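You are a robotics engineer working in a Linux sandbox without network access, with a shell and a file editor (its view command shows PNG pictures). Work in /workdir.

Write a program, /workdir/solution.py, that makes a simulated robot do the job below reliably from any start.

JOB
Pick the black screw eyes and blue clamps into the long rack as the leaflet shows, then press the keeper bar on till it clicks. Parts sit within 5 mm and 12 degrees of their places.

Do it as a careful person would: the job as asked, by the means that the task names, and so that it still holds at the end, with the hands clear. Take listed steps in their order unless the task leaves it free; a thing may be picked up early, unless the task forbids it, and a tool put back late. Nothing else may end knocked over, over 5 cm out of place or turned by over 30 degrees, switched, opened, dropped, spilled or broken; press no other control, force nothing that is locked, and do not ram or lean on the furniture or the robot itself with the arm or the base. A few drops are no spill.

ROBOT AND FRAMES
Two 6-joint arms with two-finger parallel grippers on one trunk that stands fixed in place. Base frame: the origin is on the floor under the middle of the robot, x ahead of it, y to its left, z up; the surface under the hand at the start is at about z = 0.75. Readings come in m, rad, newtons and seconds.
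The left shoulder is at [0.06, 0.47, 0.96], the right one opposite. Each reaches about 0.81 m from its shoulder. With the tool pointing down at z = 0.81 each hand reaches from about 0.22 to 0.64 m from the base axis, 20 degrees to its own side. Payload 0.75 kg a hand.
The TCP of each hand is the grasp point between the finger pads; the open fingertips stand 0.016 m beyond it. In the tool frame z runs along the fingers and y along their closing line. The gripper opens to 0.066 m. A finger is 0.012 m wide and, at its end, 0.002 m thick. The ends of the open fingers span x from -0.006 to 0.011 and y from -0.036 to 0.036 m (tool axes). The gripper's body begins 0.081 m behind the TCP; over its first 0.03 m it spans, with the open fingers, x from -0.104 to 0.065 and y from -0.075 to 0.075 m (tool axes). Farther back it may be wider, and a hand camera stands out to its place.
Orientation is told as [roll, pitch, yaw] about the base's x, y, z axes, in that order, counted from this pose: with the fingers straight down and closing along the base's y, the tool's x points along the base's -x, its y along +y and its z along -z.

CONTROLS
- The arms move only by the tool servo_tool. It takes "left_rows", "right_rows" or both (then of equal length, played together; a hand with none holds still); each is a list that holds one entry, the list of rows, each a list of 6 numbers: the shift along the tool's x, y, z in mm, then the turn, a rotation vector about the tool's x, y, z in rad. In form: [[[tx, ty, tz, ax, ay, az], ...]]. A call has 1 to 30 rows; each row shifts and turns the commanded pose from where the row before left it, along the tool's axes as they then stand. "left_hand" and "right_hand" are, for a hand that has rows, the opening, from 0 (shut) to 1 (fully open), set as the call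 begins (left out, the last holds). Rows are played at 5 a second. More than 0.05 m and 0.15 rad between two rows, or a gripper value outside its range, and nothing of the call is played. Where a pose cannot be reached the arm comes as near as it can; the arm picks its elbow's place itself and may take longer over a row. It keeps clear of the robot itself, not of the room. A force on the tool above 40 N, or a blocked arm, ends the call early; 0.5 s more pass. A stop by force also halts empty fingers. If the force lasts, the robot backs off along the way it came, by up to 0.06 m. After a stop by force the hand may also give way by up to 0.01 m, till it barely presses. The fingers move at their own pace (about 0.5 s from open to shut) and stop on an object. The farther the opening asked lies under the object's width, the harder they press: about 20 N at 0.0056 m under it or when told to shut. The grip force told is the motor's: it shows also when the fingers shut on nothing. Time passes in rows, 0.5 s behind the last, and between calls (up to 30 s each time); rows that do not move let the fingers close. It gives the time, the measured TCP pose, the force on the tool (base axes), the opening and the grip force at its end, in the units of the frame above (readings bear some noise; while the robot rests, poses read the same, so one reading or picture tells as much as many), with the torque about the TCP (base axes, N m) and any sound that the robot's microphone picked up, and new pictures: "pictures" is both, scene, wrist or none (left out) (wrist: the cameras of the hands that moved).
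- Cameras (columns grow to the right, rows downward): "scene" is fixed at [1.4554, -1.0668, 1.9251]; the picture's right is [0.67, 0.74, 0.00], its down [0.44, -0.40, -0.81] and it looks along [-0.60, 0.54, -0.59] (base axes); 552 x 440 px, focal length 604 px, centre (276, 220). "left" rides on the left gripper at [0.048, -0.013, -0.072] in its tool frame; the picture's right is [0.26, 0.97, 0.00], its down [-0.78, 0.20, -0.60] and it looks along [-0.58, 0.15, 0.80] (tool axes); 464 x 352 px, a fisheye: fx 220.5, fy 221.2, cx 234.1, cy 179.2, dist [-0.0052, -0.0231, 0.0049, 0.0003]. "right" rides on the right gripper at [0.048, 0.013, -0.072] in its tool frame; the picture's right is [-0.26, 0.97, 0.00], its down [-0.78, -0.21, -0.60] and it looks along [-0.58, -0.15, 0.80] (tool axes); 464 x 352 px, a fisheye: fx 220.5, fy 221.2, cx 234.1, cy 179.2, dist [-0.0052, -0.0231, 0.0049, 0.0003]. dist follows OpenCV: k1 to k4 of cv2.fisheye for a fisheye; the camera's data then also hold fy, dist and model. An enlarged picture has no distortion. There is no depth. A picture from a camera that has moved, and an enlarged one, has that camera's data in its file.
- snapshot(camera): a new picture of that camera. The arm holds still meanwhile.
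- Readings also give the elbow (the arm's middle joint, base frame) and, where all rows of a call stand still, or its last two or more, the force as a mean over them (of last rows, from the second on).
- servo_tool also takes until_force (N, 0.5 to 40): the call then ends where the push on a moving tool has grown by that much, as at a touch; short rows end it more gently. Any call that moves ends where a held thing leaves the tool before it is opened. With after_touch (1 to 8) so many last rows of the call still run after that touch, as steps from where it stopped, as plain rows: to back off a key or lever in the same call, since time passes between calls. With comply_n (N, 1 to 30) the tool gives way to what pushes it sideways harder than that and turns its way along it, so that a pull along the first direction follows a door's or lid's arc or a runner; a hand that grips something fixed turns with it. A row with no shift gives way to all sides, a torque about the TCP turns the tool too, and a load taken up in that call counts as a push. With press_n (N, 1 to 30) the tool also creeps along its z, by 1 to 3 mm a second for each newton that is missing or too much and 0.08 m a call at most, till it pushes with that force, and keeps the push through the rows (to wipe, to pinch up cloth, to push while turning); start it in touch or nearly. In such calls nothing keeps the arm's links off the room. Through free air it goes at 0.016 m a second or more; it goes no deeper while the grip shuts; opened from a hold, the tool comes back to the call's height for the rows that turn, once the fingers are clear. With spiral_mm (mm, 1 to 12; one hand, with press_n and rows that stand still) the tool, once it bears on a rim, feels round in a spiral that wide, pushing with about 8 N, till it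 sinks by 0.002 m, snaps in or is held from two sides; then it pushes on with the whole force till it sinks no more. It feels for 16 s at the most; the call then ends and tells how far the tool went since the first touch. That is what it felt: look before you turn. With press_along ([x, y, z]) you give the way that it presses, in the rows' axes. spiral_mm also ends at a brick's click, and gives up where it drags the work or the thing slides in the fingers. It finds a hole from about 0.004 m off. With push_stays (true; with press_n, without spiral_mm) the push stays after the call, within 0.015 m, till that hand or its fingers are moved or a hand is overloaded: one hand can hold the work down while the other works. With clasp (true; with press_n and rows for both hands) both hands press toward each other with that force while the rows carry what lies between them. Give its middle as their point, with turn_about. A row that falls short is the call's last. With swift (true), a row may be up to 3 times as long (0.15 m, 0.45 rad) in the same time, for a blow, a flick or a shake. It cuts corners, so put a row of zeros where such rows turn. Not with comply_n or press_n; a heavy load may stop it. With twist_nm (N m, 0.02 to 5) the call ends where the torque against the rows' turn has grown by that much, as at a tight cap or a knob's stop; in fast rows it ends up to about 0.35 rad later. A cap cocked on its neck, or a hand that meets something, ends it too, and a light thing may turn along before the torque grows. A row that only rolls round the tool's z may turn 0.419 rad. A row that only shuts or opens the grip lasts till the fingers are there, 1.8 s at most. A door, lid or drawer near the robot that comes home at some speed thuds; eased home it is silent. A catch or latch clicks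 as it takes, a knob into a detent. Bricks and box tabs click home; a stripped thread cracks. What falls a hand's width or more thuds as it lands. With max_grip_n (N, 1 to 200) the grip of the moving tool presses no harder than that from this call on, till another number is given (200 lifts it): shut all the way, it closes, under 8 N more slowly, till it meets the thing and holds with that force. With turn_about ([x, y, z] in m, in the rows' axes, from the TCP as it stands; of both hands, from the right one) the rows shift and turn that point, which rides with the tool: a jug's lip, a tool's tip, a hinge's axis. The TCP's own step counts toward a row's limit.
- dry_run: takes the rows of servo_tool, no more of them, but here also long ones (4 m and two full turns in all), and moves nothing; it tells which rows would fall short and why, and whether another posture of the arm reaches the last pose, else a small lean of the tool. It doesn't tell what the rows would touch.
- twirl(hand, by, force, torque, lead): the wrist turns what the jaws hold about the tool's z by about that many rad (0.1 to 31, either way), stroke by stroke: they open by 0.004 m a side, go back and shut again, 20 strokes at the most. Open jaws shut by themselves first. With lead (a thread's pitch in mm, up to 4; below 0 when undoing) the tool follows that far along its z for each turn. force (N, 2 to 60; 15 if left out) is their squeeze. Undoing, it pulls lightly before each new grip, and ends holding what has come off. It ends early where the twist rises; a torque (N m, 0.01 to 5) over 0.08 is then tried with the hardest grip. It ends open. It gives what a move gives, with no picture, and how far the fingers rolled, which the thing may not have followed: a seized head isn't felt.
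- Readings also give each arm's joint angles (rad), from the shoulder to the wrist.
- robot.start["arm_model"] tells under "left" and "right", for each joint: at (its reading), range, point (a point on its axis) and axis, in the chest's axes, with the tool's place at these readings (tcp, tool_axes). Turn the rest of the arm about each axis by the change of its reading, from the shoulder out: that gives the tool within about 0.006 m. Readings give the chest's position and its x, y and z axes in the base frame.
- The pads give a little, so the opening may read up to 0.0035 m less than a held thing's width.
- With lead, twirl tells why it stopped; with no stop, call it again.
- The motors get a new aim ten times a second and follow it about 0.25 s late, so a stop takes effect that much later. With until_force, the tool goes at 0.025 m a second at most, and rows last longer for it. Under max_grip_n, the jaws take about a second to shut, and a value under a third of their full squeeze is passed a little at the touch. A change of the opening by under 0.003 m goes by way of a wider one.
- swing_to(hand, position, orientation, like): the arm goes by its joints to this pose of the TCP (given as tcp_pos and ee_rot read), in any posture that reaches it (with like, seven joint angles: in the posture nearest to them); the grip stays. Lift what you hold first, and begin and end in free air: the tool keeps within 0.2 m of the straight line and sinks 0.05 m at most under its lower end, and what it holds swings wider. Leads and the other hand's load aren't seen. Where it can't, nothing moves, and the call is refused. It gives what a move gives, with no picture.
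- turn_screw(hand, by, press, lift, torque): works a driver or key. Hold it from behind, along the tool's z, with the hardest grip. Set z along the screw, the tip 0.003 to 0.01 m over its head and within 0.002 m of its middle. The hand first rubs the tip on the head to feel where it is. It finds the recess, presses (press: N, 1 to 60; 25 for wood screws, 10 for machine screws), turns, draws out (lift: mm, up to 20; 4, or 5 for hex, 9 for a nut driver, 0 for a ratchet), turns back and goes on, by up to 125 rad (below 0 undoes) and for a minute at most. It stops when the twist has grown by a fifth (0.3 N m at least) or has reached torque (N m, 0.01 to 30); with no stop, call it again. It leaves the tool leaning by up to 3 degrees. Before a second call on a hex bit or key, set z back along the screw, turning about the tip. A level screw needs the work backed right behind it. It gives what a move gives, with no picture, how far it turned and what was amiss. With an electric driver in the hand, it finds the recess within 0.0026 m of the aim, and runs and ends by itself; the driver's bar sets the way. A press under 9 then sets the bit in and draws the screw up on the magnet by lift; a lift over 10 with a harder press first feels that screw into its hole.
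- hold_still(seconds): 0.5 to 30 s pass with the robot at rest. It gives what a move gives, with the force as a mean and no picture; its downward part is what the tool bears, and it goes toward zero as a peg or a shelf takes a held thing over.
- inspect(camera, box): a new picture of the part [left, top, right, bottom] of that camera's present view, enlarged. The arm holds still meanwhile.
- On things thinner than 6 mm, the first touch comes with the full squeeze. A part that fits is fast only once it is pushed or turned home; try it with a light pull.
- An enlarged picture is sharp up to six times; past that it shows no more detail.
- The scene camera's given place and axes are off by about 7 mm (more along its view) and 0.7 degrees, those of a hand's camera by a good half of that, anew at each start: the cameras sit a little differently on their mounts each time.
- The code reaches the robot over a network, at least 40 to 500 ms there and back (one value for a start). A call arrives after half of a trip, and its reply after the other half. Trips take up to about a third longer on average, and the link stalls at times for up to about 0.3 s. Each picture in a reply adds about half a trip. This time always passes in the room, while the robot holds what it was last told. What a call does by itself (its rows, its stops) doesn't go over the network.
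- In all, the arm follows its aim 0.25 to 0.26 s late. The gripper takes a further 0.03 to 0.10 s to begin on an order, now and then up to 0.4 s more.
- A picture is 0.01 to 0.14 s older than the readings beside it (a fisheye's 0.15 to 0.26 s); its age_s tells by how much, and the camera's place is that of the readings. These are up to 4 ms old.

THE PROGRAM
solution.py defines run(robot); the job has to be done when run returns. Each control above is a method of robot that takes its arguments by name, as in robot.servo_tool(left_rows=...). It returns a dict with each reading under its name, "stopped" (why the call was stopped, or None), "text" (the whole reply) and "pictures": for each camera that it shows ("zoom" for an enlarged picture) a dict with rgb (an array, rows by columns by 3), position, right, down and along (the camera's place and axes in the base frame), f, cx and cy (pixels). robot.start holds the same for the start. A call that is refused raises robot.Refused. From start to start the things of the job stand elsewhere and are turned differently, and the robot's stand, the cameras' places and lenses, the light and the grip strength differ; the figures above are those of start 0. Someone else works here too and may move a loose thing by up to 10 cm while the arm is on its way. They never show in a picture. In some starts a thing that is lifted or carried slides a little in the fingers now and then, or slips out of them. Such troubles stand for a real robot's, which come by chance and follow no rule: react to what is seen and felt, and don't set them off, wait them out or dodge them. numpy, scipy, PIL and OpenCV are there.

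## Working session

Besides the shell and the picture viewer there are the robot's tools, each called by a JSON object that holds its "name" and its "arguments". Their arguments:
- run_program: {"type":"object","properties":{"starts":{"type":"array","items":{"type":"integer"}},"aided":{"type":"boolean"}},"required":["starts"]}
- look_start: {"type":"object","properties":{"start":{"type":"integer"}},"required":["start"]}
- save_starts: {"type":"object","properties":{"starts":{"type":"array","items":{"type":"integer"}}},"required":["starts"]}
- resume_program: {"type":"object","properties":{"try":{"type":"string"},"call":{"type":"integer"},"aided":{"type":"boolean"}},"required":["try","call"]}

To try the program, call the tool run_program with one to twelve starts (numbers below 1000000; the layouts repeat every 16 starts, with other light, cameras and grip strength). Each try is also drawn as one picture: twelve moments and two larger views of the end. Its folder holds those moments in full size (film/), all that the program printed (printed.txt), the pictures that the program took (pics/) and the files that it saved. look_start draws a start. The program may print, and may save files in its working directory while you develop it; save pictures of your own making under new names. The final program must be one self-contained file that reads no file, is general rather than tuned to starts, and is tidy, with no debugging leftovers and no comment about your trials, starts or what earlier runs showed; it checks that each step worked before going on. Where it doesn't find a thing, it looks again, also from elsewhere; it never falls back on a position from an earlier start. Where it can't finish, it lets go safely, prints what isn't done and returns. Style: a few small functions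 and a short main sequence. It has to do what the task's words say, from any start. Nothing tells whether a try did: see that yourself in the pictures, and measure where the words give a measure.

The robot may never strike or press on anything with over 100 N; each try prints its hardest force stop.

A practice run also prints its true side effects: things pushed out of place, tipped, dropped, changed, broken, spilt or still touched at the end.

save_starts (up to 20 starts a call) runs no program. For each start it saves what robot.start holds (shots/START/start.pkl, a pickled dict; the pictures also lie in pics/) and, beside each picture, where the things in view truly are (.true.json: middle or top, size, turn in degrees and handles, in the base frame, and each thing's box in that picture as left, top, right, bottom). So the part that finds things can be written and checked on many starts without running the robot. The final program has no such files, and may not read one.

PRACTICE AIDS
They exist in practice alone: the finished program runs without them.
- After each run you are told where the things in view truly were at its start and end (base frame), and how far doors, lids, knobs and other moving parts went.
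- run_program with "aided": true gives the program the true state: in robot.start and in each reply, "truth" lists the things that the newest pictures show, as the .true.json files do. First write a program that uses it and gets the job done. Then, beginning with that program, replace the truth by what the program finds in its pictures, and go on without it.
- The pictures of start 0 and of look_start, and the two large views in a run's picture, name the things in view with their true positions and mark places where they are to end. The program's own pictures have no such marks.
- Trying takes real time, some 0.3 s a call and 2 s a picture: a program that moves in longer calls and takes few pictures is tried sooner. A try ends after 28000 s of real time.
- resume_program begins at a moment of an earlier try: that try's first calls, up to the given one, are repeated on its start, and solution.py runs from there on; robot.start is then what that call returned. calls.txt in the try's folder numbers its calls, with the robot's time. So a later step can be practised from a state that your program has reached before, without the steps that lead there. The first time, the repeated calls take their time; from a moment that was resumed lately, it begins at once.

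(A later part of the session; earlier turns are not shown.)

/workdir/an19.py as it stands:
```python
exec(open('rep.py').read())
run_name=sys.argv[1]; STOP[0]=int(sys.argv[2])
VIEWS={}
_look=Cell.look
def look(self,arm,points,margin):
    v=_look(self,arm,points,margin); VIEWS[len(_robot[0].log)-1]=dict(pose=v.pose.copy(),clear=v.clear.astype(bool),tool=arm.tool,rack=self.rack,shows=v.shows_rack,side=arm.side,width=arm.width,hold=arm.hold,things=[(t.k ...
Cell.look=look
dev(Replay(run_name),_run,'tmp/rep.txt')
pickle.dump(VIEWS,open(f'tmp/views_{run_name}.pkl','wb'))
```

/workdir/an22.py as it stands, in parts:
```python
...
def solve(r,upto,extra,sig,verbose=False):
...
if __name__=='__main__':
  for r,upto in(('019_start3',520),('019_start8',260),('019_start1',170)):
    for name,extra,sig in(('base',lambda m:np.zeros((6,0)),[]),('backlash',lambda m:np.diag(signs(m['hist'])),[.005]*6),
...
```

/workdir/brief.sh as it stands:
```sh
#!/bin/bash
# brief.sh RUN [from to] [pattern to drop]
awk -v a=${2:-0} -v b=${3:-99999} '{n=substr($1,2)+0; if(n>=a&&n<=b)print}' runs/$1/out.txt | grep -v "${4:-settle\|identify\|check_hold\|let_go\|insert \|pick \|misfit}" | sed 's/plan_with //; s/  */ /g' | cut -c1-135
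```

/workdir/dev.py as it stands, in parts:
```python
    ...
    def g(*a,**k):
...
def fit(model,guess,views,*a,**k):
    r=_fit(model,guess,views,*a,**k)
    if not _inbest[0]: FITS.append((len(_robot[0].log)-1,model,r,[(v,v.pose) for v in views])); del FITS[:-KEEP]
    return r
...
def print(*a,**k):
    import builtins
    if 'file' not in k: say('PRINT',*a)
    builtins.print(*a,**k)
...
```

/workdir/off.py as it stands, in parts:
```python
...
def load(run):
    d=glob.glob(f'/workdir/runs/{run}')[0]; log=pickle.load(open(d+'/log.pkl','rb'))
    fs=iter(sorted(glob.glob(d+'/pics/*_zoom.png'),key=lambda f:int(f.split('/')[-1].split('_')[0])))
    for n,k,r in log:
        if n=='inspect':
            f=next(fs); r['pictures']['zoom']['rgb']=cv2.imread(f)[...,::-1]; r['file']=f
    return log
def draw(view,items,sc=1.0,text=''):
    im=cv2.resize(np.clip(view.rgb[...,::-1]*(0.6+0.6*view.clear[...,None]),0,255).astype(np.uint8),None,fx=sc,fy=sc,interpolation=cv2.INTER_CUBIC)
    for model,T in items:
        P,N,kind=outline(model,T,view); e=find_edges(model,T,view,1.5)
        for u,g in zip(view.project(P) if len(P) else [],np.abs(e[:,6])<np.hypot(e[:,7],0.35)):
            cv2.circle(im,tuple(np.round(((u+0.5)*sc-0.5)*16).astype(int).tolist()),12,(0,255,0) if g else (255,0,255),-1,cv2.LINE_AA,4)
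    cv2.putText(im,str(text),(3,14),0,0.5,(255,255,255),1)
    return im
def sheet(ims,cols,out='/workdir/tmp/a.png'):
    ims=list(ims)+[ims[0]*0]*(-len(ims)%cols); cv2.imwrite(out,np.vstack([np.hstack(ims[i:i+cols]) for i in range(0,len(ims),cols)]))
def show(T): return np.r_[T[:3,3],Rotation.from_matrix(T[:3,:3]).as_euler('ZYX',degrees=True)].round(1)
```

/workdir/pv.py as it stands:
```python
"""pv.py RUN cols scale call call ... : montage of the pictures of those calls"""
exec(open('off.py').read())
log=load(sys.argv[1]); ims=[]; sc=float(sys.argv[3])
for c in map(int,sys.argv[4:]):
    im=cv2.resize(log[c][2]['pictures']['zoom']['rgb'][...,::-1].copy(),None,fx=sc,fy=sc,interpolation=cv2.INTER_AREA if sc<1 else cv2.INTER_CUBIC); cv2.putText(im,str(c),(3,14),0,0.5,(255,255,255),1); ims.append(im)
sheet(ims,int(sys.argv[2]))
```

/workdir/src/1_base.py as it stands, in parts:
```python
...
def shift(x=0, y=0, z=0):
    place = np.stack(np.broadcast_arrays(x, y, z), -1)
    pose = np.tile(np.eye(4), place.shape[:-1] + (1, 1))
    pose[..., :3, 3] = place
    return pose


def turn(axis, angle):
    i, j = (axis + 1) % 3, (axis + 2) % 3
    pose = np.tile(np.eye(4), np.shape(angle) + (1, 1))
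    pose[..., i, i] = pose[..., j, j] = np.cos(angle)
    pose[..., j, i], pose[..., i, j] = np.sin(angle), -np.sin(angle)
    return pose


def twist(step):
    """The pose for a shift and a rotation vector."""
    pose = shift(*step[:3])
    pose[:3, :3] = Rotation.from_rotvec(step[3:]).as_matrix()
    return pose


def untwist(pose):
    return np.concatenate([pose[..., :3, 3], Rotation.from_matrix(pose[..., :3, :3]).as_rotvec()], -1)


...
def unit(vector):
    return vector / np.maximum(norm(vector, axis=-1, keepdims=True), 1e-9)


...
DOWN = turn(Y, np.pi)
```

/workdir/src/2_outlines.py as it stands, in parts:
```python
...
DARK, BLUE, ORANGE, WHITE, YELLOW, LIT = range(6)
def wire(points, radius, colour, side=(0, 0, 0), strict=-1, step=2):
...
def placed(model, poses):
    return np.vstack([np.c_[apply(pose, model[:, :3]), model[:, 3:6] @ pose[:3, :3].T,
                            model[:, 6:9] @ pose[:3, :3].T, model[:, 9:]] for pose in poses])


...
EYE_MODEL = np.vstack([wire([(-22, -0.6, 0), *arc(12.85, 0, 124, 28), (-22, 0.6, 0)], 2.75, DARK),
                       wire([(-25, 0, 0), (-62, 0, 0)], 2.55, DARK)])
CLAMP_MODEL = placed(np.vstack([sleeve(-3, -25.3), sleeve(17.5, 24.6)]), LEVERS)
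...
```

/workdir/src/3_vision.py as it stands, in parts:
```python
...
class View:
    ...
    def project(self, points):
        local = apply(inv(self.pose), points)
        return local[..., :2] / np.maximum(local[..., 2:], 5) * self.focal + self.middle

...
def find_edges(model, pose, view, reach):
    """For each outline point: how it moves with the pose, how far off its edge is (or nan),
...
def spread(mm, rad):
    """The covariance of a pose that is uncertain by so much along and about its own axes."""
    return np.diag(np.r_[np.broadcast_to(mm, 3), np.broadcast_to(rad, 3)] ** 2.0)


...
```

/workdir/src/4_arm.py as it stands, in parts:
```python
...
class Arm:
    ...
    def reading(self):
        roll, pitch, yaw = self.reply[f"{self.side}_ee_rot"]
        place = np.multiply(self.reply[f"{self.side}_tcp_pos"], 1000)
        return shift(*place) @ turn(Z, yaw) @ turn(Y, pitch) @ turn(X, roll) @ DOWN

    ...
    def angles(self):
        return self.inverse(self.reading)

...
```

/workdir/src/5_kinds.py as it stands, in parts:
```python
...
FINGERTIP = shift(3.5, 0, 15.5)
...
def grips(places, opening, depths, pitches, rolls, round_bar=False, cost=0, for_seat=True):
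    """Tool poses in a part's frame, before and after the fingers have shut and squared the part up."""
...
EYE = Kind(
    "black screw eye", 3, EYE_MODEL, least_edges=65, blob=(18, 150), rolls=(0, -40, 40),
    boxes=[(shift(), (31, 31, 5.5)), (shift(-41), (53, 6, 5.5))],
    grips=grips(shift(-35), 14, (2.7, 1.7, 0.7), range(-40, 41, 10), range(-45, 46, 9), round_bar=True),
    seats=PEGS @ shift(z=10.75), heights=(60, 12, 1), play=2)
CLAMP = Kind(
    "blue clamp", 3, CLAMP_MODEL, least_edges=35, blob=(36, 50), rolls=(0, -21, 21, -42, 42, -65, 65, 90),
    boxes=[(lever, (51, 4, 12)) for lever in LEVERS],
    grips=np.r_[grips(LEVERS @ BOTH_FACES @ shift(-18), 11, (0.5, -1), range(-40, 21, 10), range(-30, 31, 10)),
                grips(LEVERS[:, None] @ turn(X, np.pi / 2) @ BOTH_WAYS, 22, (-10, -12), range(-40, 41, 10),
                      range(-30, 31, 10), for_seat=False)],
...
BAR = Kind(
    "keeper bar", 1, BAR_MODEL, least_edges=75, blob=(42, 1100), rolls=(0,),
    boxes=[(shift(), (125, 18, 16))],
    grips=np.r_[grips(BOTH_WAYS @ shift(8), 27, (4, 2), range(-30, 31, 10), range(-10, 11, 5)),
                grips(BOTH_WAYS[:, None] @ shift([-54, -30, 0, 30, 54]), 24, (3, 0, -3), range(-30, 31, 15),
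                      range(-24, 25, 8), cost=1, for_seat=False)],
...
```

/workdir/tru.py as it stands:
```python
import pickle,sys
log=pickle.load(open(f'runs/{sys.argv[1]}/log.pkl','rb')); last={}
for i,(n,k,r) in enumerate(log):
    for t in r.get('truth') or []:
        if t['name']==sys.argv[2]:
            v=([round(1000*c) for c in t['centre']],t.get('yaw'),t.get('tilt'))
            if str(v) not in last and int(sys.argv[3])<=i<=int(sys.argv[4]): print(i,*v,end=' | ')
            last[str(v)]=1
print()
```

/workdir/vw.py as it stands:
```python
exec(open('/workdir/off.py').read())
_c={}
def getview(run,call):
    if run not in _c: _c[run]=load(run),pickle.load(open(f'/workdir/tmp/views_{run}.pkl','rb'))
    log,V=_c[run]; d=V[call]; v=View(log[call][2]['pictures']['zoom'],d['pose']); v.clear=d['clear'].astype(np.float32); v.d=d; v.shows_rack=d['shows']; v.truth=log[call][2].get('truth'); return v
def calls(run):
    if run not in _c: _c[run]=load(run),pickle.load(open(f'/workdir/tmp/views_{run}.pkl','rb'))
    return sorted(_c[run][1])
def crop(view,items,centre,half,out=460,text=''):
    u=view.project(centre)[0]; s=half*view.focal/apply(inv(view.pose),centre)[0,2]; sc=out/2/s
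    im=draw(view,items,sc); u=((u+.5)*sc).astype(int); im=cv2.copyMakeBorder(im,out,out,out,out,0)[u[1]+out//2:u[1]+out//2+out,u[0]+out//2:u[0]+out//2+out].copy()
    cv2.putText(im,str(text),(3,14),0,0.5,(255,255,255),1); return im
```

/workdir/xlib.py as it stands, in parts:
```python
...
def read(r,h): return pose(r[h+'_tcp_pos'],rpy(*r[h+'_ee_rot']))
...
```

```bash
cd /workdir && cat > an23.py <<'EOF'
exec(open('vw.py').read())
r='019_start3'; cs=calls(r); ims=[]
for c,T in ((115,(266.9,-94.9,766,-117.6,7.6,2.7)),(245,(295.7,-63,767.4,-90.4,1.7,-5.1)),(249,(295.9,-63,760.1,-91.4,-.1,8.7))):
    P=shift(*T[:3]); P[:3,:3]=Rotation.from_euler('ZYX',T[3:],degrees=True).as_matrix()
    for k in (cs[cs.index(c)-1],c):
        v=getview(r,k); ims.append(draw(v,[(EYE_MODEL,P)],0.75,f'{k} {v.shows_rack}')); print(k,show(v.pose),v.d['angles'])
for c,T in ((282,(211.5,110.1,764.7,73.4,5.3,88.1)),):
    P=shift(*T[:3]); P[:3,:3]=Rotation.from_euler('ZYX',T[3:],degrees=True).as_matrix()
    for k in (cs[cs.index(c)-1],c):
        v=getview(r,k); ims.append(crop(v,[(CLAMP_MODEL,P)],P[:3,3],35,348,f'{k} {v.shows_rack}'))
sheet(ims,4)
EOF
python an23.py; python tru.py 019_start3 "black screw eye" 100 262
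```

```text
113 [ 202.4 -104.4  915.9   88.5    9.9  132.4] [-1.29  1.17  0.52  0.16  1.24 -1.07]
115 [256.9 -55.1 919.5  90.5  11.1 143.4] [-1.12  1.07  0.73 -0.07  1.18 -0.87]
243 [252.  -73.5 940.5  90.1  11.1 143.5] [-1.15  1.13  0.54 -0.06  1.31 -0.89]
245 [276.3 -62.9 924.1 107.1   0.4 143.5] [-1.11  1.18  0.48  0.02  1.48 -1.17]
247 [249.9 -74.1 945.3  89.9  11.2 143.4] [-1.15  1.12  0.54 -0.06  1.31 -0.9 ]
249 [278.4 -61.3 928.7 107.8   0.3 143.4] [-1.11  1.18  0.48  0.03  1.48 -1.18]
158 [301, 342, 764] -172.0 0 | 159 [302, 340, 813] -172.0 0 | 161 [390, 174, 839] 179.0 0 | 163 [391, 171, 838] 179.0 3 | 164 [389, 171, 788] 179.0 2 | 165 [389, 171, 778] 179.0 0 | 167 [390, 171, 778] 179.0 0 | 189 [274, -74, 764] 62.0 0 | 190 [275, -74, 812] 62.0 0 | 192 [393, 195, 851] -158.0 5 | 193 [389, 219, 852] -180.0 7 | 195 [388, 219, 834] 178.0 8 | 196 [390, 219, 788] 178.0 8 | 197 [391, 217, 780] 178.0 3 | 199 [389, 217, 789] 179.0 10 | 200 [390, 220, 785] 179.0 11 | 201 [392, 218, 789] 179.0 11 | 202 [388, 220, 785] 179.0 11 | 203 [389, 220, 786] 179.0 11 | 204 [390, 218, 787] 179.0 11 | 205 [392, 217, 779] 179.0 5 | 207 [388, 218, 787] 179.0 2 | 208 [389, 218, 787] 179.0 2 | 209 [390, 218, 778] 179.0 0 | 226 [327, 478, 753] 50.0 0 | 227 [328, 478, 805] 50.0 0 | 229 [282, 425, 855] 35.0 1 | 230 [281, -32, 802] 88.0 7 | 231 [293, -39, 808] 88.0 4 | 232 [291, -39, 773] 88.0 4 | 233 [291, -40, 766] 88.0 3 | 234 [291, -40, 764] 88.0 0 | 235 [291, -39, 764] 88.0 0 | 258 [293, -40, 764] 91.0 0 | 259 [293, -40, 809] 91.0 0 | 261 [396, 217, 849] -129.0 5 | 262 [394, 265, 851] 180.0 6 | 
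```

View /workdir/tmp/a.png

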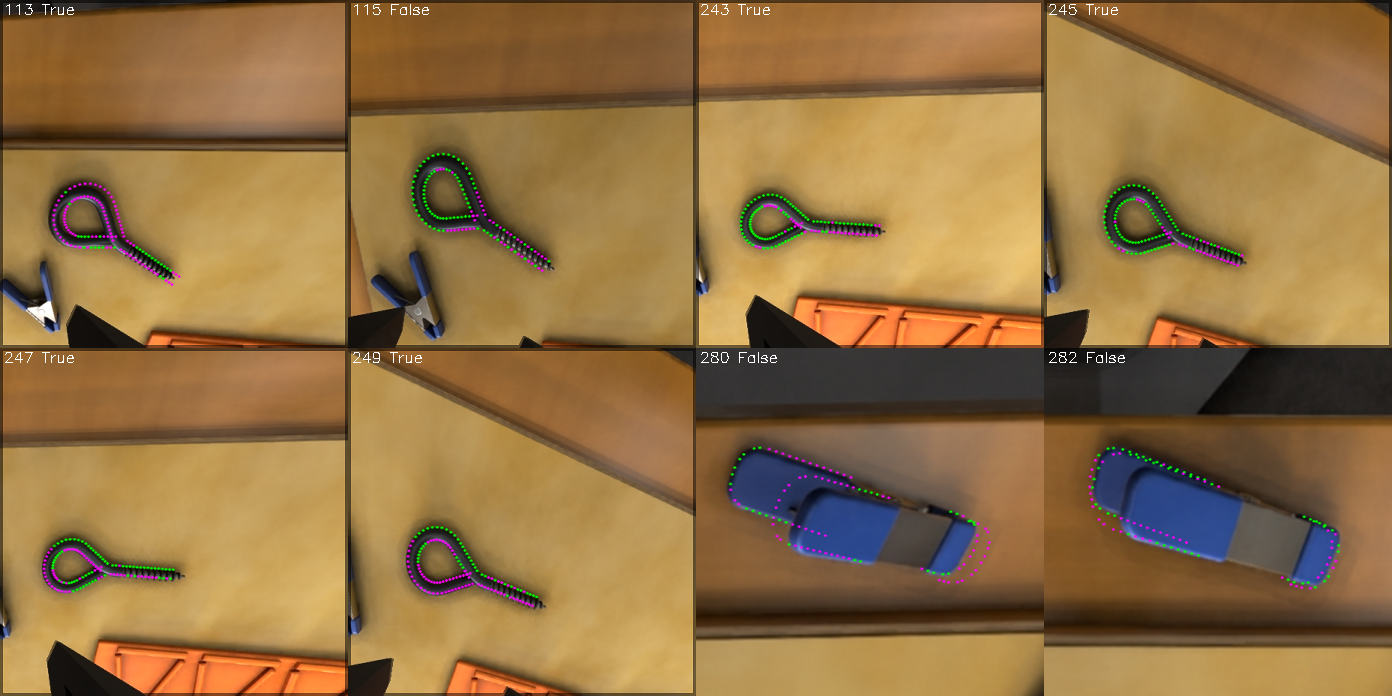

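```bash
cd /workdir && cat > an24.py <<'EOF'
exec(open('vw.py').read())
def truths(r):
    """per call: list of (kind, pose from truth (level), tilt, z), rack pose"""
    calls(r); log=_c[r][0]; out={}; rk=None
    for i,(n,k,rep) in enumerate(log):
        L=[]
        for t in rep.get('truth') or []:
            if 'centre' not in t: continue
            P=shift(*np.multiply(t['centre'],1000))@turn(Z,np.radians(t.get('yaw',0)))
            if t['name']=='peg rack': rk=shift(z=767-P[2,3])@P@turn(Z,np.pi/2)
            if t['name']=='blue spring clamp': L.append((CLAMP,P@shift(y=-7.8),t.get('tilt',0)))
            if t['name']=='black screw eye': L.append((EYE,P@turn(Z,np.pi)@shift(25.4),t.get('tilt',0)))
            if t['name']=='keeper bar': L.append((BAR,P,t.get('tilt',0)))
        out[i]=L,rk
    return out
def flat_samples(kind,runs,far=270):
    S=[]
    for r in runs:
        TR=truths(r)
        for c in calls(r):
            L,rk=TR[c]
            for k,P,tilt in L:
                if k is not kind or tilt>0 or c<46: continue
                v=getview(r,c); G=shift(*(v.d['rack']-rk)[:2,3])@P; u=v.project(G[:3,3])[0]
                if norm((G-v.pose)[:3,3])>far or not (60<u).all() or not (u<404).all() or P[2,3]>779: continue
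                f=fit(kind.model,G,[v],spread([5,5,.05],[1e-4,1e-4,.02]),6)
                if f.share>.35 and f.matched>25: S.append((r,c,v,f.pose))
    return S
if __name__=='__main__':
    S=flat_samples(CLAMP,['019_start8','019_start3','019_start1']); print(len(S))
    pickle.dump([(r,c,P) for r,c,v,P in S],open('tmp/flatclamps.pkl','wb'))
    sheet([crop(v,[],P[:3,3],33,230,f'{r[-1]} {c}') for r,c,v,P in S[::max(1,len(S)//24)][:24]],6)
EOF
python an24.py
```

```text
128
```

View /workdir/tmp/a.png

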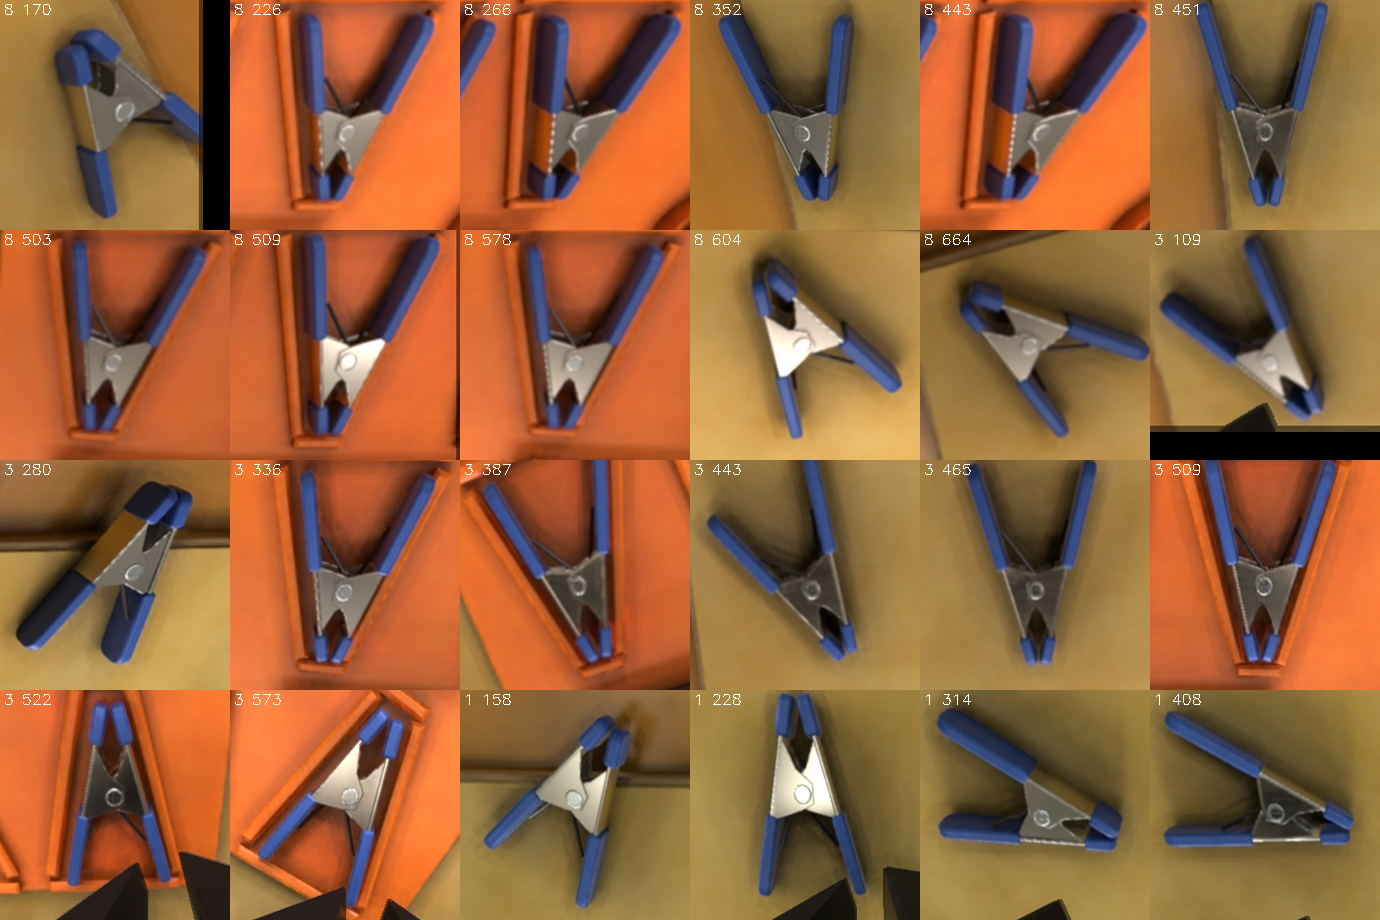

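```bash
cd /workdir && cat > an25.py <<'EOF'
exec(open('vw.py').read())
def sleeve(start,end,r,h,c,graze=0.4):
    way=np.sign(end-start); A=np.radians([90,60,30,0,0,-30,-60,-90]); N=np.c_[way*np.cos(A),0*A,np.sin(A)]
    C=np.c_[np.full(8,end-c*way),0*A,np.repeat([h-c,c-h],4)]+c*N
    P=np.vstack([(start,0,h),C,(start,0,-h)])
    rows=[]
    for a,b in itertools.pairwise(P):
        side=np.cross(unit(b-a),[0,way,0]); rows.append(wire([a,b],r,BLUE,side,-0.1 if side[2]>.1 else graze,1.5))
    for p,n in zip(C,N): rows.append(wire([p-[0,.75,0],p+[0,.75,0]],r,BLUE,n,np.cos(np.radians(15)),.5))
    return np.vstack(rows)
def model(p,graze=.4):
    return placed(np.vstack([sleeve(-3,p[2],*p[3:6],graze),sleeve(17.5,*p[6:10],graze)]),np.array([shift(y=p[0])@turn(Z,np.radians(-p[1])),shift(y=-p[0])@turn(Z,np.radians(p[1]))]))
if __name__=='__main__':
  ALL=[(r,c,getview(r,c),P) for r,c,P in pickle.load(open('tmp/flatclamps.pkl','rb'))]
  for name in '831':
    S=[list(s) for s in ALL if s[0][-1]==name and s[2].shows_rack][:30]
    p=np.array([8.5,14.7,-25.3,1.6,4.3,3,24.6,1.6,4.3,3])
    def score(p,refit=False):
        m=model(p); t=n=0
        for s in S:
            e=find_edges(m,s[3],s[2],1.5); n+=len(e); e=e[np.isfinite(e[:,6])]; J=e[:,[0,1,5]]; x=np.zeros(3)
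            for _ in range(4): w=1/(1+((e[:,6]-J@x)/.3)**2); x=np.linalg.solve(J.T*w@J+np.diag([.1,.1,10]),J.T*w@e[:,6])
            t+=(1/(1+((e[:,6]-J@x)/.35)**2)).sum()
            if refit: s[3]=s[3]@twist([x[0],x[1],0,0,0,x[2]])
        return t/n
    print(name,len(S),'%.3f'%score(p,1),end=' -> ')
    for d in(.4,.3,.2,.1,.1):
        score(p,1); b=score(p)
        for i in range(10):
            for sg in(1,-1):
                q=p.copy(); q[i]+=sg*d
                if q[5]<q[4]-.2 and q[9]<q[8]-.2 and (s:=score(q))>b: b,p=s,q; break
    print('%.3f'%b,p)
EOF
OMP_NUM_THREADS=1 python an25.py
```

```text
8 30 0.651 -> 0.748 [  8.4  14.9 -24.8   1.8   4.5   2.5  24.6   1.8   4.1   3.6]
3 25 0.732 -> 0.870 [  8.4  14.9 -24.8   1.8   4.3   3.   24.6   1.8   3.8   3.3]
1 16 0.636 -> 0.734 [  8.4  14.8 -24.9   1.8   4.5   3.   24.4   1.7   4.6   4. ]
```

```bash
cd /workdir && cat > an26.py <<'EOF'
__name__='x'; exec(open('an25.py').read())
ALL=[(r,c,getview(r,c),P) for r,c,P in pickle.load(open('tmp/flatclamps.pkl','rb'))]; ALL=[s for s in ALL if s[2].shows_rack]
hold=inv(CLAMP.grips[np.argmin([norm((g@FINGERTIP)[:3,3]-[-17.4,-13.1,-.5])+c for g,c in zip(CLAMP.grips['tool'],CLAMP.grips['cost'])])]['shut'])
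H=[(r,c,getview(r,c)) for r,cs in(('019_start8',(240,242,248,256,262)),('019_start1',(168,171))) for c in cs]
p=[8.4,14.9,-24.8,1.8,4.3,3,24.6,1.8,4.3,3]
for name,m in [('old',CLAMP_MODEL)]+[(g,model(p,g)) for g in(0,.2,.3,.4,.55)]:
    E=[];R=[]
    for r,c,v,P in ALL:
        t=fit(m,P,[v],spread([3,3,.5],[.003,.003,.05]),4); f=fit(m,t.pose,[v],spread(5,.15),4); E.append(untwist(inv(t.pose)@f.pose)); R.append((t.share,f.matched/t.matched))
    E=np.array(E)*[1,1,1,57,57,57]; R=np.array(R); print(name,'rms',np.sqrt((E**2).mean(0)),'share',np.percentile(R[:,0],[0,10,50]),'ratio',np.percentile(R[:,1],[50,90,100]))
    o=[]
    for r,c,v in H:
        t=fit(m,v.d['tool']@hold,[v],spread([3,1,1],[.003,.003,.02]),4); f=fit(m,t.pose,[v],spread([3,1.5,1.5],.15),4); o.append('%.2f/%.2f %s'%(t.share,f.share,show(inv(t.pose)@f.pose)[4:]))
    print('   ',*o)
EOF
OMP_NUM_THREADS=1 python an26.py
```

```text
old rms [0.78 1.4  2.53 7.66 4.5  0.68] share [0.44 0.49 0.68] ratio [1.13 1.38 1.54]
    0.76/0.84 [-0.9  2.9] 0.47/0.87 [-3.8 -8.6] 0.46/0.73 [-3.  -8.1] 0.46/0.65 [-1.4 -9.4] 0.43/0.65 [-2.5 -8.5] 0.84/0.84 [ 0.8 -1.1] 0.64/0.78 [-18.7   4.3]
0 rms [0.33 1.02 1.61 7.91 5.8  0.93] share [0.51 0.54 0.72] ratio [1.04 1.3  1.42]
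    0.86/0.89 [-3.6 -0.2] 0.53/0.89 [  2.6 -11.1] 0.52/0.83 [  2.3 -11.4] 0.56/0.72 [  2.2 -11.5] 0.55/0.72 [  2.6 -11.4] 0.87/0.89 [-2.7  0.8] 0.66/0.77 [-15.7   7.5]
0.2 rms [0.24 0.52 1.16 3.39 3.14 0.53] share [0.51 0.54 0.75] ratio [1.01 1.07 1.24]
    0.84/0.88 [ 0.7 -0.7] 0.86/0.91 [ 1.5 -3.2] 0.86/0.79 [ 2.3 -4. ] 0.90/0.94 [ 1.6 -1.8] 0.89/0.91 [ 0.7 -0.4] 0.90/0.60 [-6.7  5. ] 0.81/0.70 [-11.2   6.6]
0.3 rms [0.23 0.3  0.97 1.93 2.16 0.18] share [0.51 0.63 0.87] ratio [1.01 1.06 1.23]
    0.90/0.89 [ 1.2 -2.4] 0.91/0.93 [ 1.5 -2.6] 0.90/0.84 [ 2.2 -4.1] 0.95/0.94 [ 1.5 -2.5] 0.95/0.93 [ 0.7 -1.4] 0.86/0.48 [-9.3  4.4] 0.88/0.76 [-9.9  3.9]
0.4 rms [0.23 0.29 0.96 1.76 2.18 0.19] share [0.51 0.66 0.92] ratio [1.   1.07 1.24]
    0.87/0.90 [ 1.3 -2.4] 0.93/0.93 [ 1.4 -2.5] 0.93/0.84 [ 2.4 -4.2] 0.92/0.94 [ 1.6 -2.4] 0.93/0.93 [ 0.8 -1.4] 0.85/0.51 [-9.3  4.3] 0.88/0.72 [-11.8   6.1]
0.55 rms [0.26 0.29 0.97 1.44 2.23 0.3 ] share [0.49 0.75 0.94] ratio [1.   1.06 1.19]
    0.93/0.95 [ 1.5 -2.6] 0.95/0.95 [ 1.1 -2.1] 0.93/0.85 [ 2.4 -4.2] 0.95/0.98 [ 1.6 -2.4] 0.95/0.95 [ 1.  -1.7] 0.85/0.51 [-9.3  4.3] 0.88/0.72 [-11.8   6.1]
```

```bash
cd /workdir && cat > an27.py <<'EOF'
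__name__='x'; exec(open('an24.py').read())
RUNS=['019_start8','019_start3','019_start1']
for kind in EYE,BAR:
    S=flat_samples(kind,RUNS,230); pickle.dump([(r,c,P) for r,c,v,P in S],open(f'tmp/flat{kind.name[-3:]}.pkl','wb'))
    for sel in (lambda P:P[2,3]<775),(lambda P:P[2,3]>775):
        E=[];R=[]
        for r,c,v,P in S:
            if not sel(P): continue
            t=fit(kind.model,P,[v],spread([3,3,.5],[.003,.003,.05]),4); f=fit(kind.model,t.pose,[v],spread(5,.15),4); E.append(untwist(inv(t.pose)@f.pose)); R.append((t.share,f.matched/t.matched))
        if E: E=np.array(E)*[1,1,1,57,57,57]; R=np.array(R); print(kind.name,len(E),'mean',E.mean(0),'rms',np.sqrt((E**2).mean(0)),'share',np.percentile(R[:,0],[0,10,50]),'ratio',np.percentile(R[:,1],[50,90,100]))
    if kind is EYE: sheet([crop(v,[(kind.model,P)],(P@shift(-24))[:3,3],46,345,f'{r[-1]} {c}') for r,c,v,P in S[::max(1,len(S)//12)][:12]],4)
EOF
OMP_NUM_THREADS=1 python an27.py
```

```text
black screw eye 40 mean [-0.04 -0.11  0.53  0.32  0.19 -0.17] rms [0.24 0.26 0.92 1.62 1.46 0.36] share [0.62 0.66 0.76] ratio [1.01 1.08 1.12]
black screw eye 51 mean [-0.12  0.06  0.73  0.39  0.55 -0.38] rms [0.24 0.39 1.11 1.43 1.24 0.66] share [0.48 0.59 0.69] ratio [1.01 1.07 1.12]
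keeper bar 6 mean [ 0.15  0.28 -1.01  0.88 -0.22 -0.27] rms [0.54 0.51 1.66 2.54 0.87 0.49] share [0.44 0.47 0.85] ratio [1.04 1.67 2.26]
keeper bar 20 mean [-0.08 -0.05 -0.04  0.46  0.06 -0.15] rms [0.15 0.64 0.63 2.5  0.2  0.69] share [0.18 0.57 0.84] ratio [1.01 1.05 3.11]
```

View /workdir/tmp/a.png

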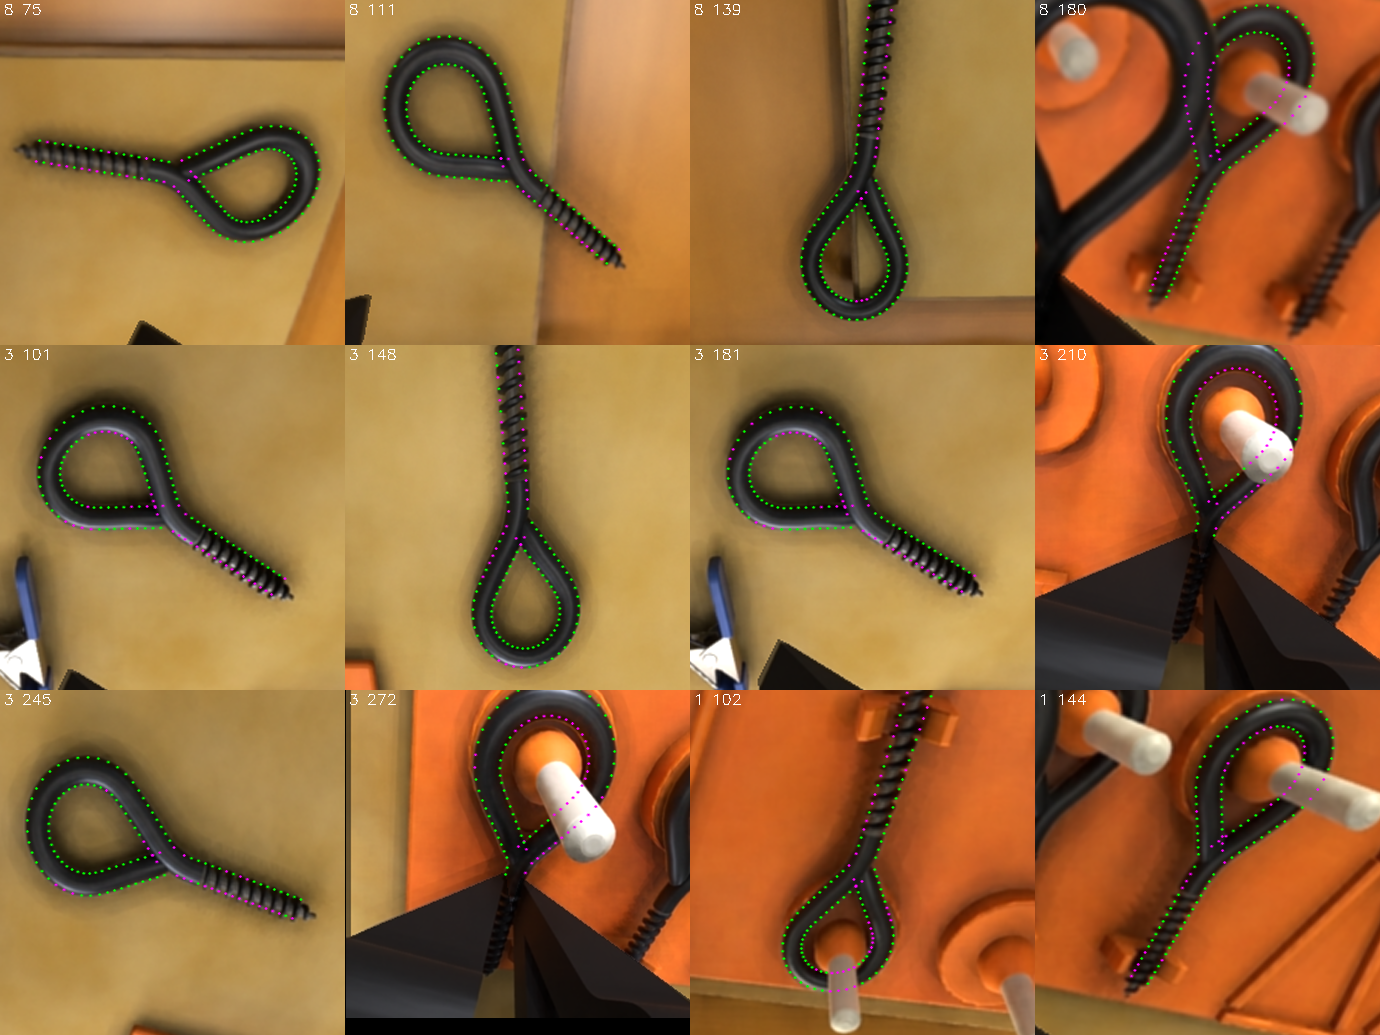

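```bash
cd /workdir && cat > fs.py <<'EOF'
"""fs.py RUN...: stops, sounds and large forces"""
exec(open('off.py').read())
def moves(r):
    log=pickle.load(open(f'runs/{r}/log.pkl','rb'))
    class R: start=log[0][2]
    arms={s:Arm(R,s,np.zeros((4,6))) for s in('left','right')}
    for i,(n,k,rep) in enumerate(log):
        for s,a in arms.items():
            if s+'_rows' in k: a.reply=rep; yield i,a,k,rep
if __name__=='__main__':
  for r in sys.argv[1:]:
    for i,a,k,rep in moves(r):
        F=rep[a.side+'_contact_force']
        if rep['stopped'] or 'out of reach' in rep['text'] or rep.get('heard') or norm(F)>28:
            print(r,i,a.side[0],show(a.reading)[:3],a.angles,F,'rows',len(k[a.side+'_rows'][0]),rep.get('heard') or '',(rep['stopped'] or '')[:230],[x+str(rep[x]) for x in rep if 'reach' in x] or '')
EOF
python fs.py 019_start8 019_start1 019_start3 | cut -c1-420
```

```text
019_start8 369 r [354.6 -35.2 783.9] [ 0.99  1.36  0.4  -0.04  1.74 -2.5 ] [-2.9, -4.6, 5.9] rows 6  stopped in row 6 (right hand): the force on the tool passed its limit at 40 N (the readings are from after the stop); the commanded pose is now the measured one 
019_start8 527 l [376.   48.1 784. ] [-0.86  1.37  0.37 -0.18  1.75  2.02] [-19.2, 17.0, 26.6] rows 5   
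019_start8 528 l [377.3  46.6 783.5] [-0.86  1.36  0.39 -0.18  1.73  2.03] [1.6, -5.1, 32.6] rows 3   
019_start8 529 l [378.3  45.9 785.1] [-0.86  1.36  0.38 -0.18  1.73  2.03] [-13.0, 15.0, 0.6] rows 2  stopped in row 2 (left hand): the force on the tool passed its limit at 40 N (the readings are from after the stop); the commanded pose is now the measured one 
019_start8 625 l [371.   63.8 782.9] [-0.87  1.36  0.41 -0.14  1.79  2.01] [-10.7, 12.3, 0.4] rows 3  stopped in row 3 (left hand): the force on the tool passed its limit at 40 N (the readings are from after the stop); the commanded pose is now the measured one 
019_start8 705 l [391.8  45.1 790.7] [-0.9   1.36  0.34 -0.02  1.73  1.95] [-9.1, 11.6, 1.1] rows 7  stopped in row 6 (left hand): the force on the tool passed its limit at 40 N (the readings are from after the stop); the commanded pose is now the measured one 
019_start1 174 r [379.3 -89.  781.3] [ 0.8   1.39  0.4   0.19  1.87 -2.54] [15.2, 14.2, 20.3] rows 2   
019_start1 175 r [379.  -89.3 781.3] [ 0.8   1.38  0.4   0.19  1.87 -2.54] [15.5, 14.7, 22.4] rows 2   
019_start1 176 r [378.9 -89.4 781.2] [ 0.8   1.38  0.41  0.19  1.87 -2.54] [14.1, 14.1, 21.4] rows 2   ['right hand out of reach, approached as far as the arm canrow 1 (row 1: joint 2 at its end (1 is at the shoulder); short by 0.004 m and 0.017 rad)']
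019_start1 177 r [378.8 -89.5 781.2] [ 0.8   1.38  0.41  0.19  1.87 -2.54] [13.6, 13.6, 23.1] rows 3   
019_start1 191 r [ 349.3 -164.2  782.2] [0.79 0.71 1.63 0.07 0.76 1.22] [2.7, 1.8, -0.3] rows 4 thud  
019_start1 349 r [371.1 -97.9 781.2] [ 0.79  1.4   0.41  0.23  1.92 -2.55] [7.6, 3.7, 19.9] rows 2   ['right hand out of reach, approached as far as the arm canrow 1 (row 1: joint 2 at its end (1 is at the shoulder); short by 0.004 m and 0.0 rad)']
```

```bash
cd /workdir && cat > mv.py <<'EOF'
"""mv.py RUN from to"""
import sys; A=sys.argv; __name__='x'; exec(open('fs.py').read())
for i,a,k,rep in moves(A[1]):
    if int(A[2])<=i<=int(A[3]): print(i,a.side[0],show(a.reading@DOWN),a.angles,rep[a.side+'_contact_force'],'w%.1f'%a.width,'rows',len(k[a.side+'_rows'][0]),rep.get('heard') or '','STOP' if rep['stopped'] else '')
EOF
python mv.py 019_start8 364 371; ./brief.sh 019_start8 364 369 zzz; python tru.py 019_start8 "blue spring clamp" 364 371;  python mv.py 019_start1 167 193; ./brief.sh 019_start1 166 193 zzz; python tru.py 019_start1 "blue spring clamp" 166 200
```

```text
364 r [ 329.3  -95.3  833.  -164.5    9.1    5.8] [ 1.03  0.71  1.44 -0.22  0.96 -2.25] [-1.0, -0.3, -5.3] w2.4 rows 12  
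366 r [ 393.5   32.3  818.2 -163.8   13.7   -2.9] [ 1.03  1.1   0.76 -0.14  1.07 -2.35] [-8.6, -15.1, -0.2] w2.4 rows 7  
368 r [ 357.8  -31.7  780.4 -162.   -14.3   13.6] [ 0.99  1.38  0.35 -0.03  1.75 -2.5 ] [-2.7, -3.2, 14.0] w4.3 rows 22  
369 r [ 354.6  -35.2  783.9 -161.9  -14.7   14.1] [ 0.99  1.36  0.4  -0.04  1.74 -2.5 ] [-2.9, -4.6, 5.9] w3.1 rows 6  STOP
370 r [ 354.7  -34.9  784.8 -161.9  -14.6   14. ] [ 0.99  1.35  0.4  -0.04  1.74 -2.5 ] [-2.3, -3.2, 6.4] w2.2 rows 3  
371 r [ 349.   -38.4  814.4 -162.   -14.9   14.5] [ 1.    1.28  0.45 -0.04  1.77 -2.5 ] [1.7, 3.8, -3.2] w2.2 rows 3  
[364] settle True x1 z831 [-0.3 0.1 0.3] 
[365] check_hold w2.4 grip<-18.5 -13.2 -1.5|14.1 -13.4 2.0> n51 s0.69 rack False n0 s0.00 
[365] plan 0.6 R grip<-17.4 -13.0 0.3|16.5 -9.8 -10.2> to<414.6 46.6 773.0|0.6 0.0 0.0> 
[365] insert R <-17.5 -129.8 6.0|0.0 0.0 0.0>
[367] check_hold w2.4 grip<-17.3 -14.0 1.9|16.7 4.1 -6.6> n64 s0.90 rack True n143 s0.78 
[369] settle FAILED the right arm was stopped: stopped in row 6 (right hand): the force on the tool passed its limit at 40 N (the readi
[369] insert FAILED the right arm was stopped: stopped in row 6 (right hand): the force on the tool passed its limit at 40 N (the readi
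[369] transfer FAILED the right arm was stopped: stopped in row 6 (right hand): the force on the tool passed its limit at 40 N (the rea
[369] PRINT Setback: the right arm was stopped: stopped in row 6 (right hand): the force on the tool passed its limit at 40 N (the read
[369] empty_hands
364 [358, -78, 816] -2.0 7 | 366 [421, 53, 804] 0.0 4 | 368 [379, -15, 767] 3.0 1 | 369 [376, -18, 769] 5.0 10 | 370 [376, -18, 769] 5.0 12 | 371 [371, -22, 798] 5.0 16 | 
167 r [ 349.4 -162.6  834.8  -27.2    2.1    3. ] [0.79 0.6  1.61 0.06 0.9  1.23] [0.3, 0.2, -5.5] w2.4 rows 12  
169 r [ 436.9  -23.8  821.  -170.7    4.2   -2.2] [ 0.88  1.13  0.68 -0.02  1.25 -2.42] [-10.9, -14.1, 0.8] w2.4 rows 30  
170 r [ 436.9  -23.7  820.9 -170.5    4.2   -2.2] [ 0.88  1.13  0.68 -0.02  1.25 -2.43] [-10.5, -12.5, 0.6] w2.4 rows 1  
172 r [ 386.3  -81.1  786.2 -169.6  -28.     6.5] [ 0.8   1.38  0.37  0.19  1.85 -2.54] [4.8, 7.2, 11.1] w2.6 rows 22  
173 r [ 379.7  -88.5  781.4 -170.2  -30.4    8.3] [ 0.8   1.39  0.39  0.19  1.88 -2.54] [11.2, 12.3, 16.7] w3.3 rows 5  
174 r [ 379.3  -89.   781.3 -170.2  -30.5    8.4] [ 0.8   1.39  0.4   0.19  1.87 -2.54] [15.2, 14.2, 20.3] w3.3 rows 2  
175 r [ 379.   -89.3  781.3 -170.3  -30.5    8.4] [ 0.8   1.38  0.4   0.19  1.87 -2.54] [15.5, 14.7, 22.4] w3.3 rows 2  
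176 r [ 378.9  -89.4  781.2 -170.3  -30.5    8.4] [ 0.8   1.38  0.41  0.19  1.87 -2.54] [14.1, 14.1, 21.4] w3.3 rows 2  
177 r [ 378.8  -89.5  781.2 -170.3  -30.5    8.4] [ 0.8   1.38  0.41  0.19  1.87 -2.54] [13.6, 13.6, 23.1] w3.3 rows 3  
178 r [ 370.2  -97.8  782.1 -176.6  -31.5   13.7] [ 0.81  1.36  0.46  0.18  1.89 -2.46] [13.5, 14.5, 4.7] w3.9 rows 2  
179 r [ 342.5 -169.5  825.9  -25.9    2.8   -0.3] [0.8  0.62 1.6  0.05 0.94 1.21] [7.6, 6.9, -3.9] w2.4 rows 30  
180 r [ 342.7 -169.8  826.1  -26.     2.6   -0.2] [0.79 0.62 1.61 0.05 0.93 1.22] [6.6, 6.9, -3.8] w2.4 rows 1  
181 r [ 346.9 -164.2  824.8  -27.3    2.5    2. ] [0.79 0.62 1.61 0.07 0.89 1.23] [5.5, 5.9, -1.7] w2.4 rows 2  
182 r [ 345.7 -168.5  786.6  -27.8    2.6    1.3] [0.79 0.7  1.64 0.07 0.8  1.23] [-0.9, -0.3, 2.4] w2.4 rows 9  
183 r [ 346.  -163.7  787.9  -27.6    2.8    2. ] [0.79 0.7  1.63 0.08 0.79 1.22] [1.9, 1.0, -4.6] w2.4 rows 5  
184 r [ 345.9 -165.7  787.9  -27.7    2.7    1.7] [0.79 0.7  1.63 0.07 0.8  1.22] [5.3, 7.0, -4.0] w2.4 rows 3  
185 r [ 346.2 -166.6  788.   -27.5    2.6    1.6] [0.79 0.7  1.63 0.07 0.8  1.22] [0.9, -0.3, -3.8] w2.4 rows 2  
186 r [ 346.3 -166.4  788.2  -27.5    2.6    1.6] [0.79 0.7  1.63 0.07 0.8  1.22] [0.7, 1.1, -4.4] w2.4 rows 2  
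187 r [ 346.4 -166.2  788.5  -27.5    2.6    1.7] [0.79 0.7  1.63 0.07 0.8  1.22] [0.5, 0.6, -3.9] w2.4 rows 2  
188 r [ 347.6 -165.6  781.7  -27.6    2.3    2.2] [0.79 0.71 1.64 0.07 0.77 1.22] [-1.2, -1.7, 11.6] w2.4 rows 6  
189 r [ 347.6 -165.3  782.   -27.8    2.5    2.2] [0.79 0.71 1.63 0.07 0.77 1.22] [-3.4, -2.8, -0.2] w2.4 rows 4  
190 r [ 349.  -164.1  782.1  -27.8    2.3    2.7] [0.79 0.71 1.63 0.08 0.76 1.22] [1.2, 0.2, -1.0] w2.4 rows 2  
191 r [ 349.3 -164.2  782.2  -27.7    2.1    2.7] [0.79 0.71 1.63 0.07 0.76 1.22] [2.7, 1.8, -0.3] w11.7 rows 4 thud 
192 r [ 346.2 -167.5  818.9  -27.5    2.5    1.7] [0.79 0.63 1.62 0.07 0.88 1.23] [-0.9, 0.0, -5.2] w11.7 rows 9  
193 r [ 245.8 -355.9 1119.4   14.1   -0.     1.6] [ 0.53 -0.25  1.61  0.03  1.77  0.29] [1.7, 3.5, -1.7] w11.7 rows 15  
[167] settle True x1 z835 [-0.7 -0.5 -1. ] 
[168] check_hold w2.4 grip<-18.9 -13.6 1.6|14.3 -5.8 0.6> n64 s0.84 rack False n0 s0.00 
[168] plan 0.1 R grip<-17.4 -13.1 -0.5|14.7 0.0 -0.0> to<461.2 -7.7 773.0|-1.6 0.0 0.0> 
[168] insert R <-17.5 -21.9 6.0|-0.0 0.0 0.0>
[171] learn R 3 True n117 s0.81 [ 1.2 -0.4 2.8]
[171] check_hold w2.4 grip<-17.6 -13.8 5.3|17.1 15.8 -0.1> n56 s0.76 rack True n117 s0.81 
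[176] settle FAILED the right arm was stopped: out of reach
[176] insert FAILED the right arm was stopped: out of reach
[176] transfer FAILED the right arm was stopped: out of reach
[176] PRINT Setback: the right arm was stopped: out of reach.
[176] empty_hands
[177] set_down R <349.4 -161.2 785.3|-23.5 0.8 2.2>
[187] settle False x6 z797 [-2.2 -2.9 -7.5] 
[190] settle False x3 z786 [ 0.5 -0.4 -2.9] 
[190] let_go R
[192] settle True x1 z828 [-2.7 -2.3 -8.3] 
167 [319, -165, 815] 142.0 1 | 169 [461, 0, 805] -2.0 5 | 172 [402, -61, 771] 2.0 9 | 173 [398, -69, 767] 0.0 0 | 174 [397, -69, 767] 0.0 0 | 178 [390, -81, 767] -6.0 3 | 179 [314, -174, 827] 140.0 33 | 181 [318, -168, 825] 140.0 32 | 182 [316, -172, 787] 139.0 33 | 183 [316, -167, 788] 140.0 33 | 184 [316, -169, 788] 139.0 33 | 185 [316, -170, 788] 139.0 33 | 186 [317, -169, 788] 140.0 33 | 187 [317, -169, 789] 140.0 33 | 188 [317, -169, 782] 140.0 32 | 189 [317, -168, 782] 140.0 33 | 190 [319, -167, 782] 140.0 32 | 191 [141, -174, 6] 102.0 0 | 
```

```bash
cd /workdir && cp -r src bak/src_019
python - <<'EOF'
exec(open('off.py').read())
log=pickle.load(open('runs/019_start1/log.pkl','rb')); s=log[0][2]
print(s['arm_model']['left']['range'])
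class R: start=s
a=Arm(R,'right',np.zeros((4,6)))
for i in (0,169,176,193):
    a.reply=log[i][2]; print(a.angles.round(3).tolist(),log[i][2]['right_joint angles'])
print(log[176][2]['text'][:600])
EOF
cat ed.py build.py
```

```text
[[-3.05433, 3.05433], [-1.81514, 1.22173], [0.0, 0.0], [0.03491, 3.10669], [-3.05433, 3.05433], [-1.8326, 2.19911], [-3.05433, 3.05433]]
[0.913, 0.514, 1.145, -0.0, 1.502, 0.908] [0.913, 0.319, 0.0, 1.339, 0.0, 1.504, 0.906]
[0.876, 1.129, 0.68, -0.02, 1.253, -2.424] [0.876, 0.932, 0.0, 0.878, -0.021, 1.25, -2.426]
[0.801, 1.384, 0.407, 0.188, 1.869, -2.541] [0.801, 1.19, 0.0, 0.597, 0.187, 1.871, -2.543]
[0.526, -0.254, 1.614, 0.027, 1.774, 0.286] [0.525, -0.45, 0.0, 1.808, 0.028, 1.777, 0.283]
time: 338.6
left_tcp_pos: [0.2441, 0.612, 1.1279]
left_ee_rot: [-0.005, -0.052, -0.232]
left_contact_force: [1.4, 0.6, 1.1]
left_wrist_torque: [0.04, 0.02, 0.07]
left_gripper_width: 0.0452
left_grasp_force: 0.1
left_joint angles: [-0.696, -0.412, 0.0, 1.751, 0.045, 1.773, -0.92]
left_elbow: [0.0074, 0.4293, 1.2594]
right_tcp_pos: [0.3789, -0.0894, 0.7812]
right_ee_rot: [0.147, -0.532, -2.973]
right_contact_force: [14.1, 14.1, 21.4]
right_wrist_torque: [0.18, -0.1, -0.1]
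right_gripper_width: 0.0033
right_grasp_force: 22.9
right_joint angles: [0.801, 1.19, 0.0, 0.597, 0.187, 1.871, -2.543]
right
def edit(p,*pairs):
    s=open(p).read()
    for a,b in pairs:
        assert s.count(a)==1,(p,a,s.count(a)); s=s.replace(a,b)
    open(p,'w').write(s)
import sys,glob
open('solution.py','w').write(''.join(open(f).read() for f in sorted(glob.glob('src/*.py'))+sys.argv[1:]))
import importlib; importlib.import_module('solution')
```

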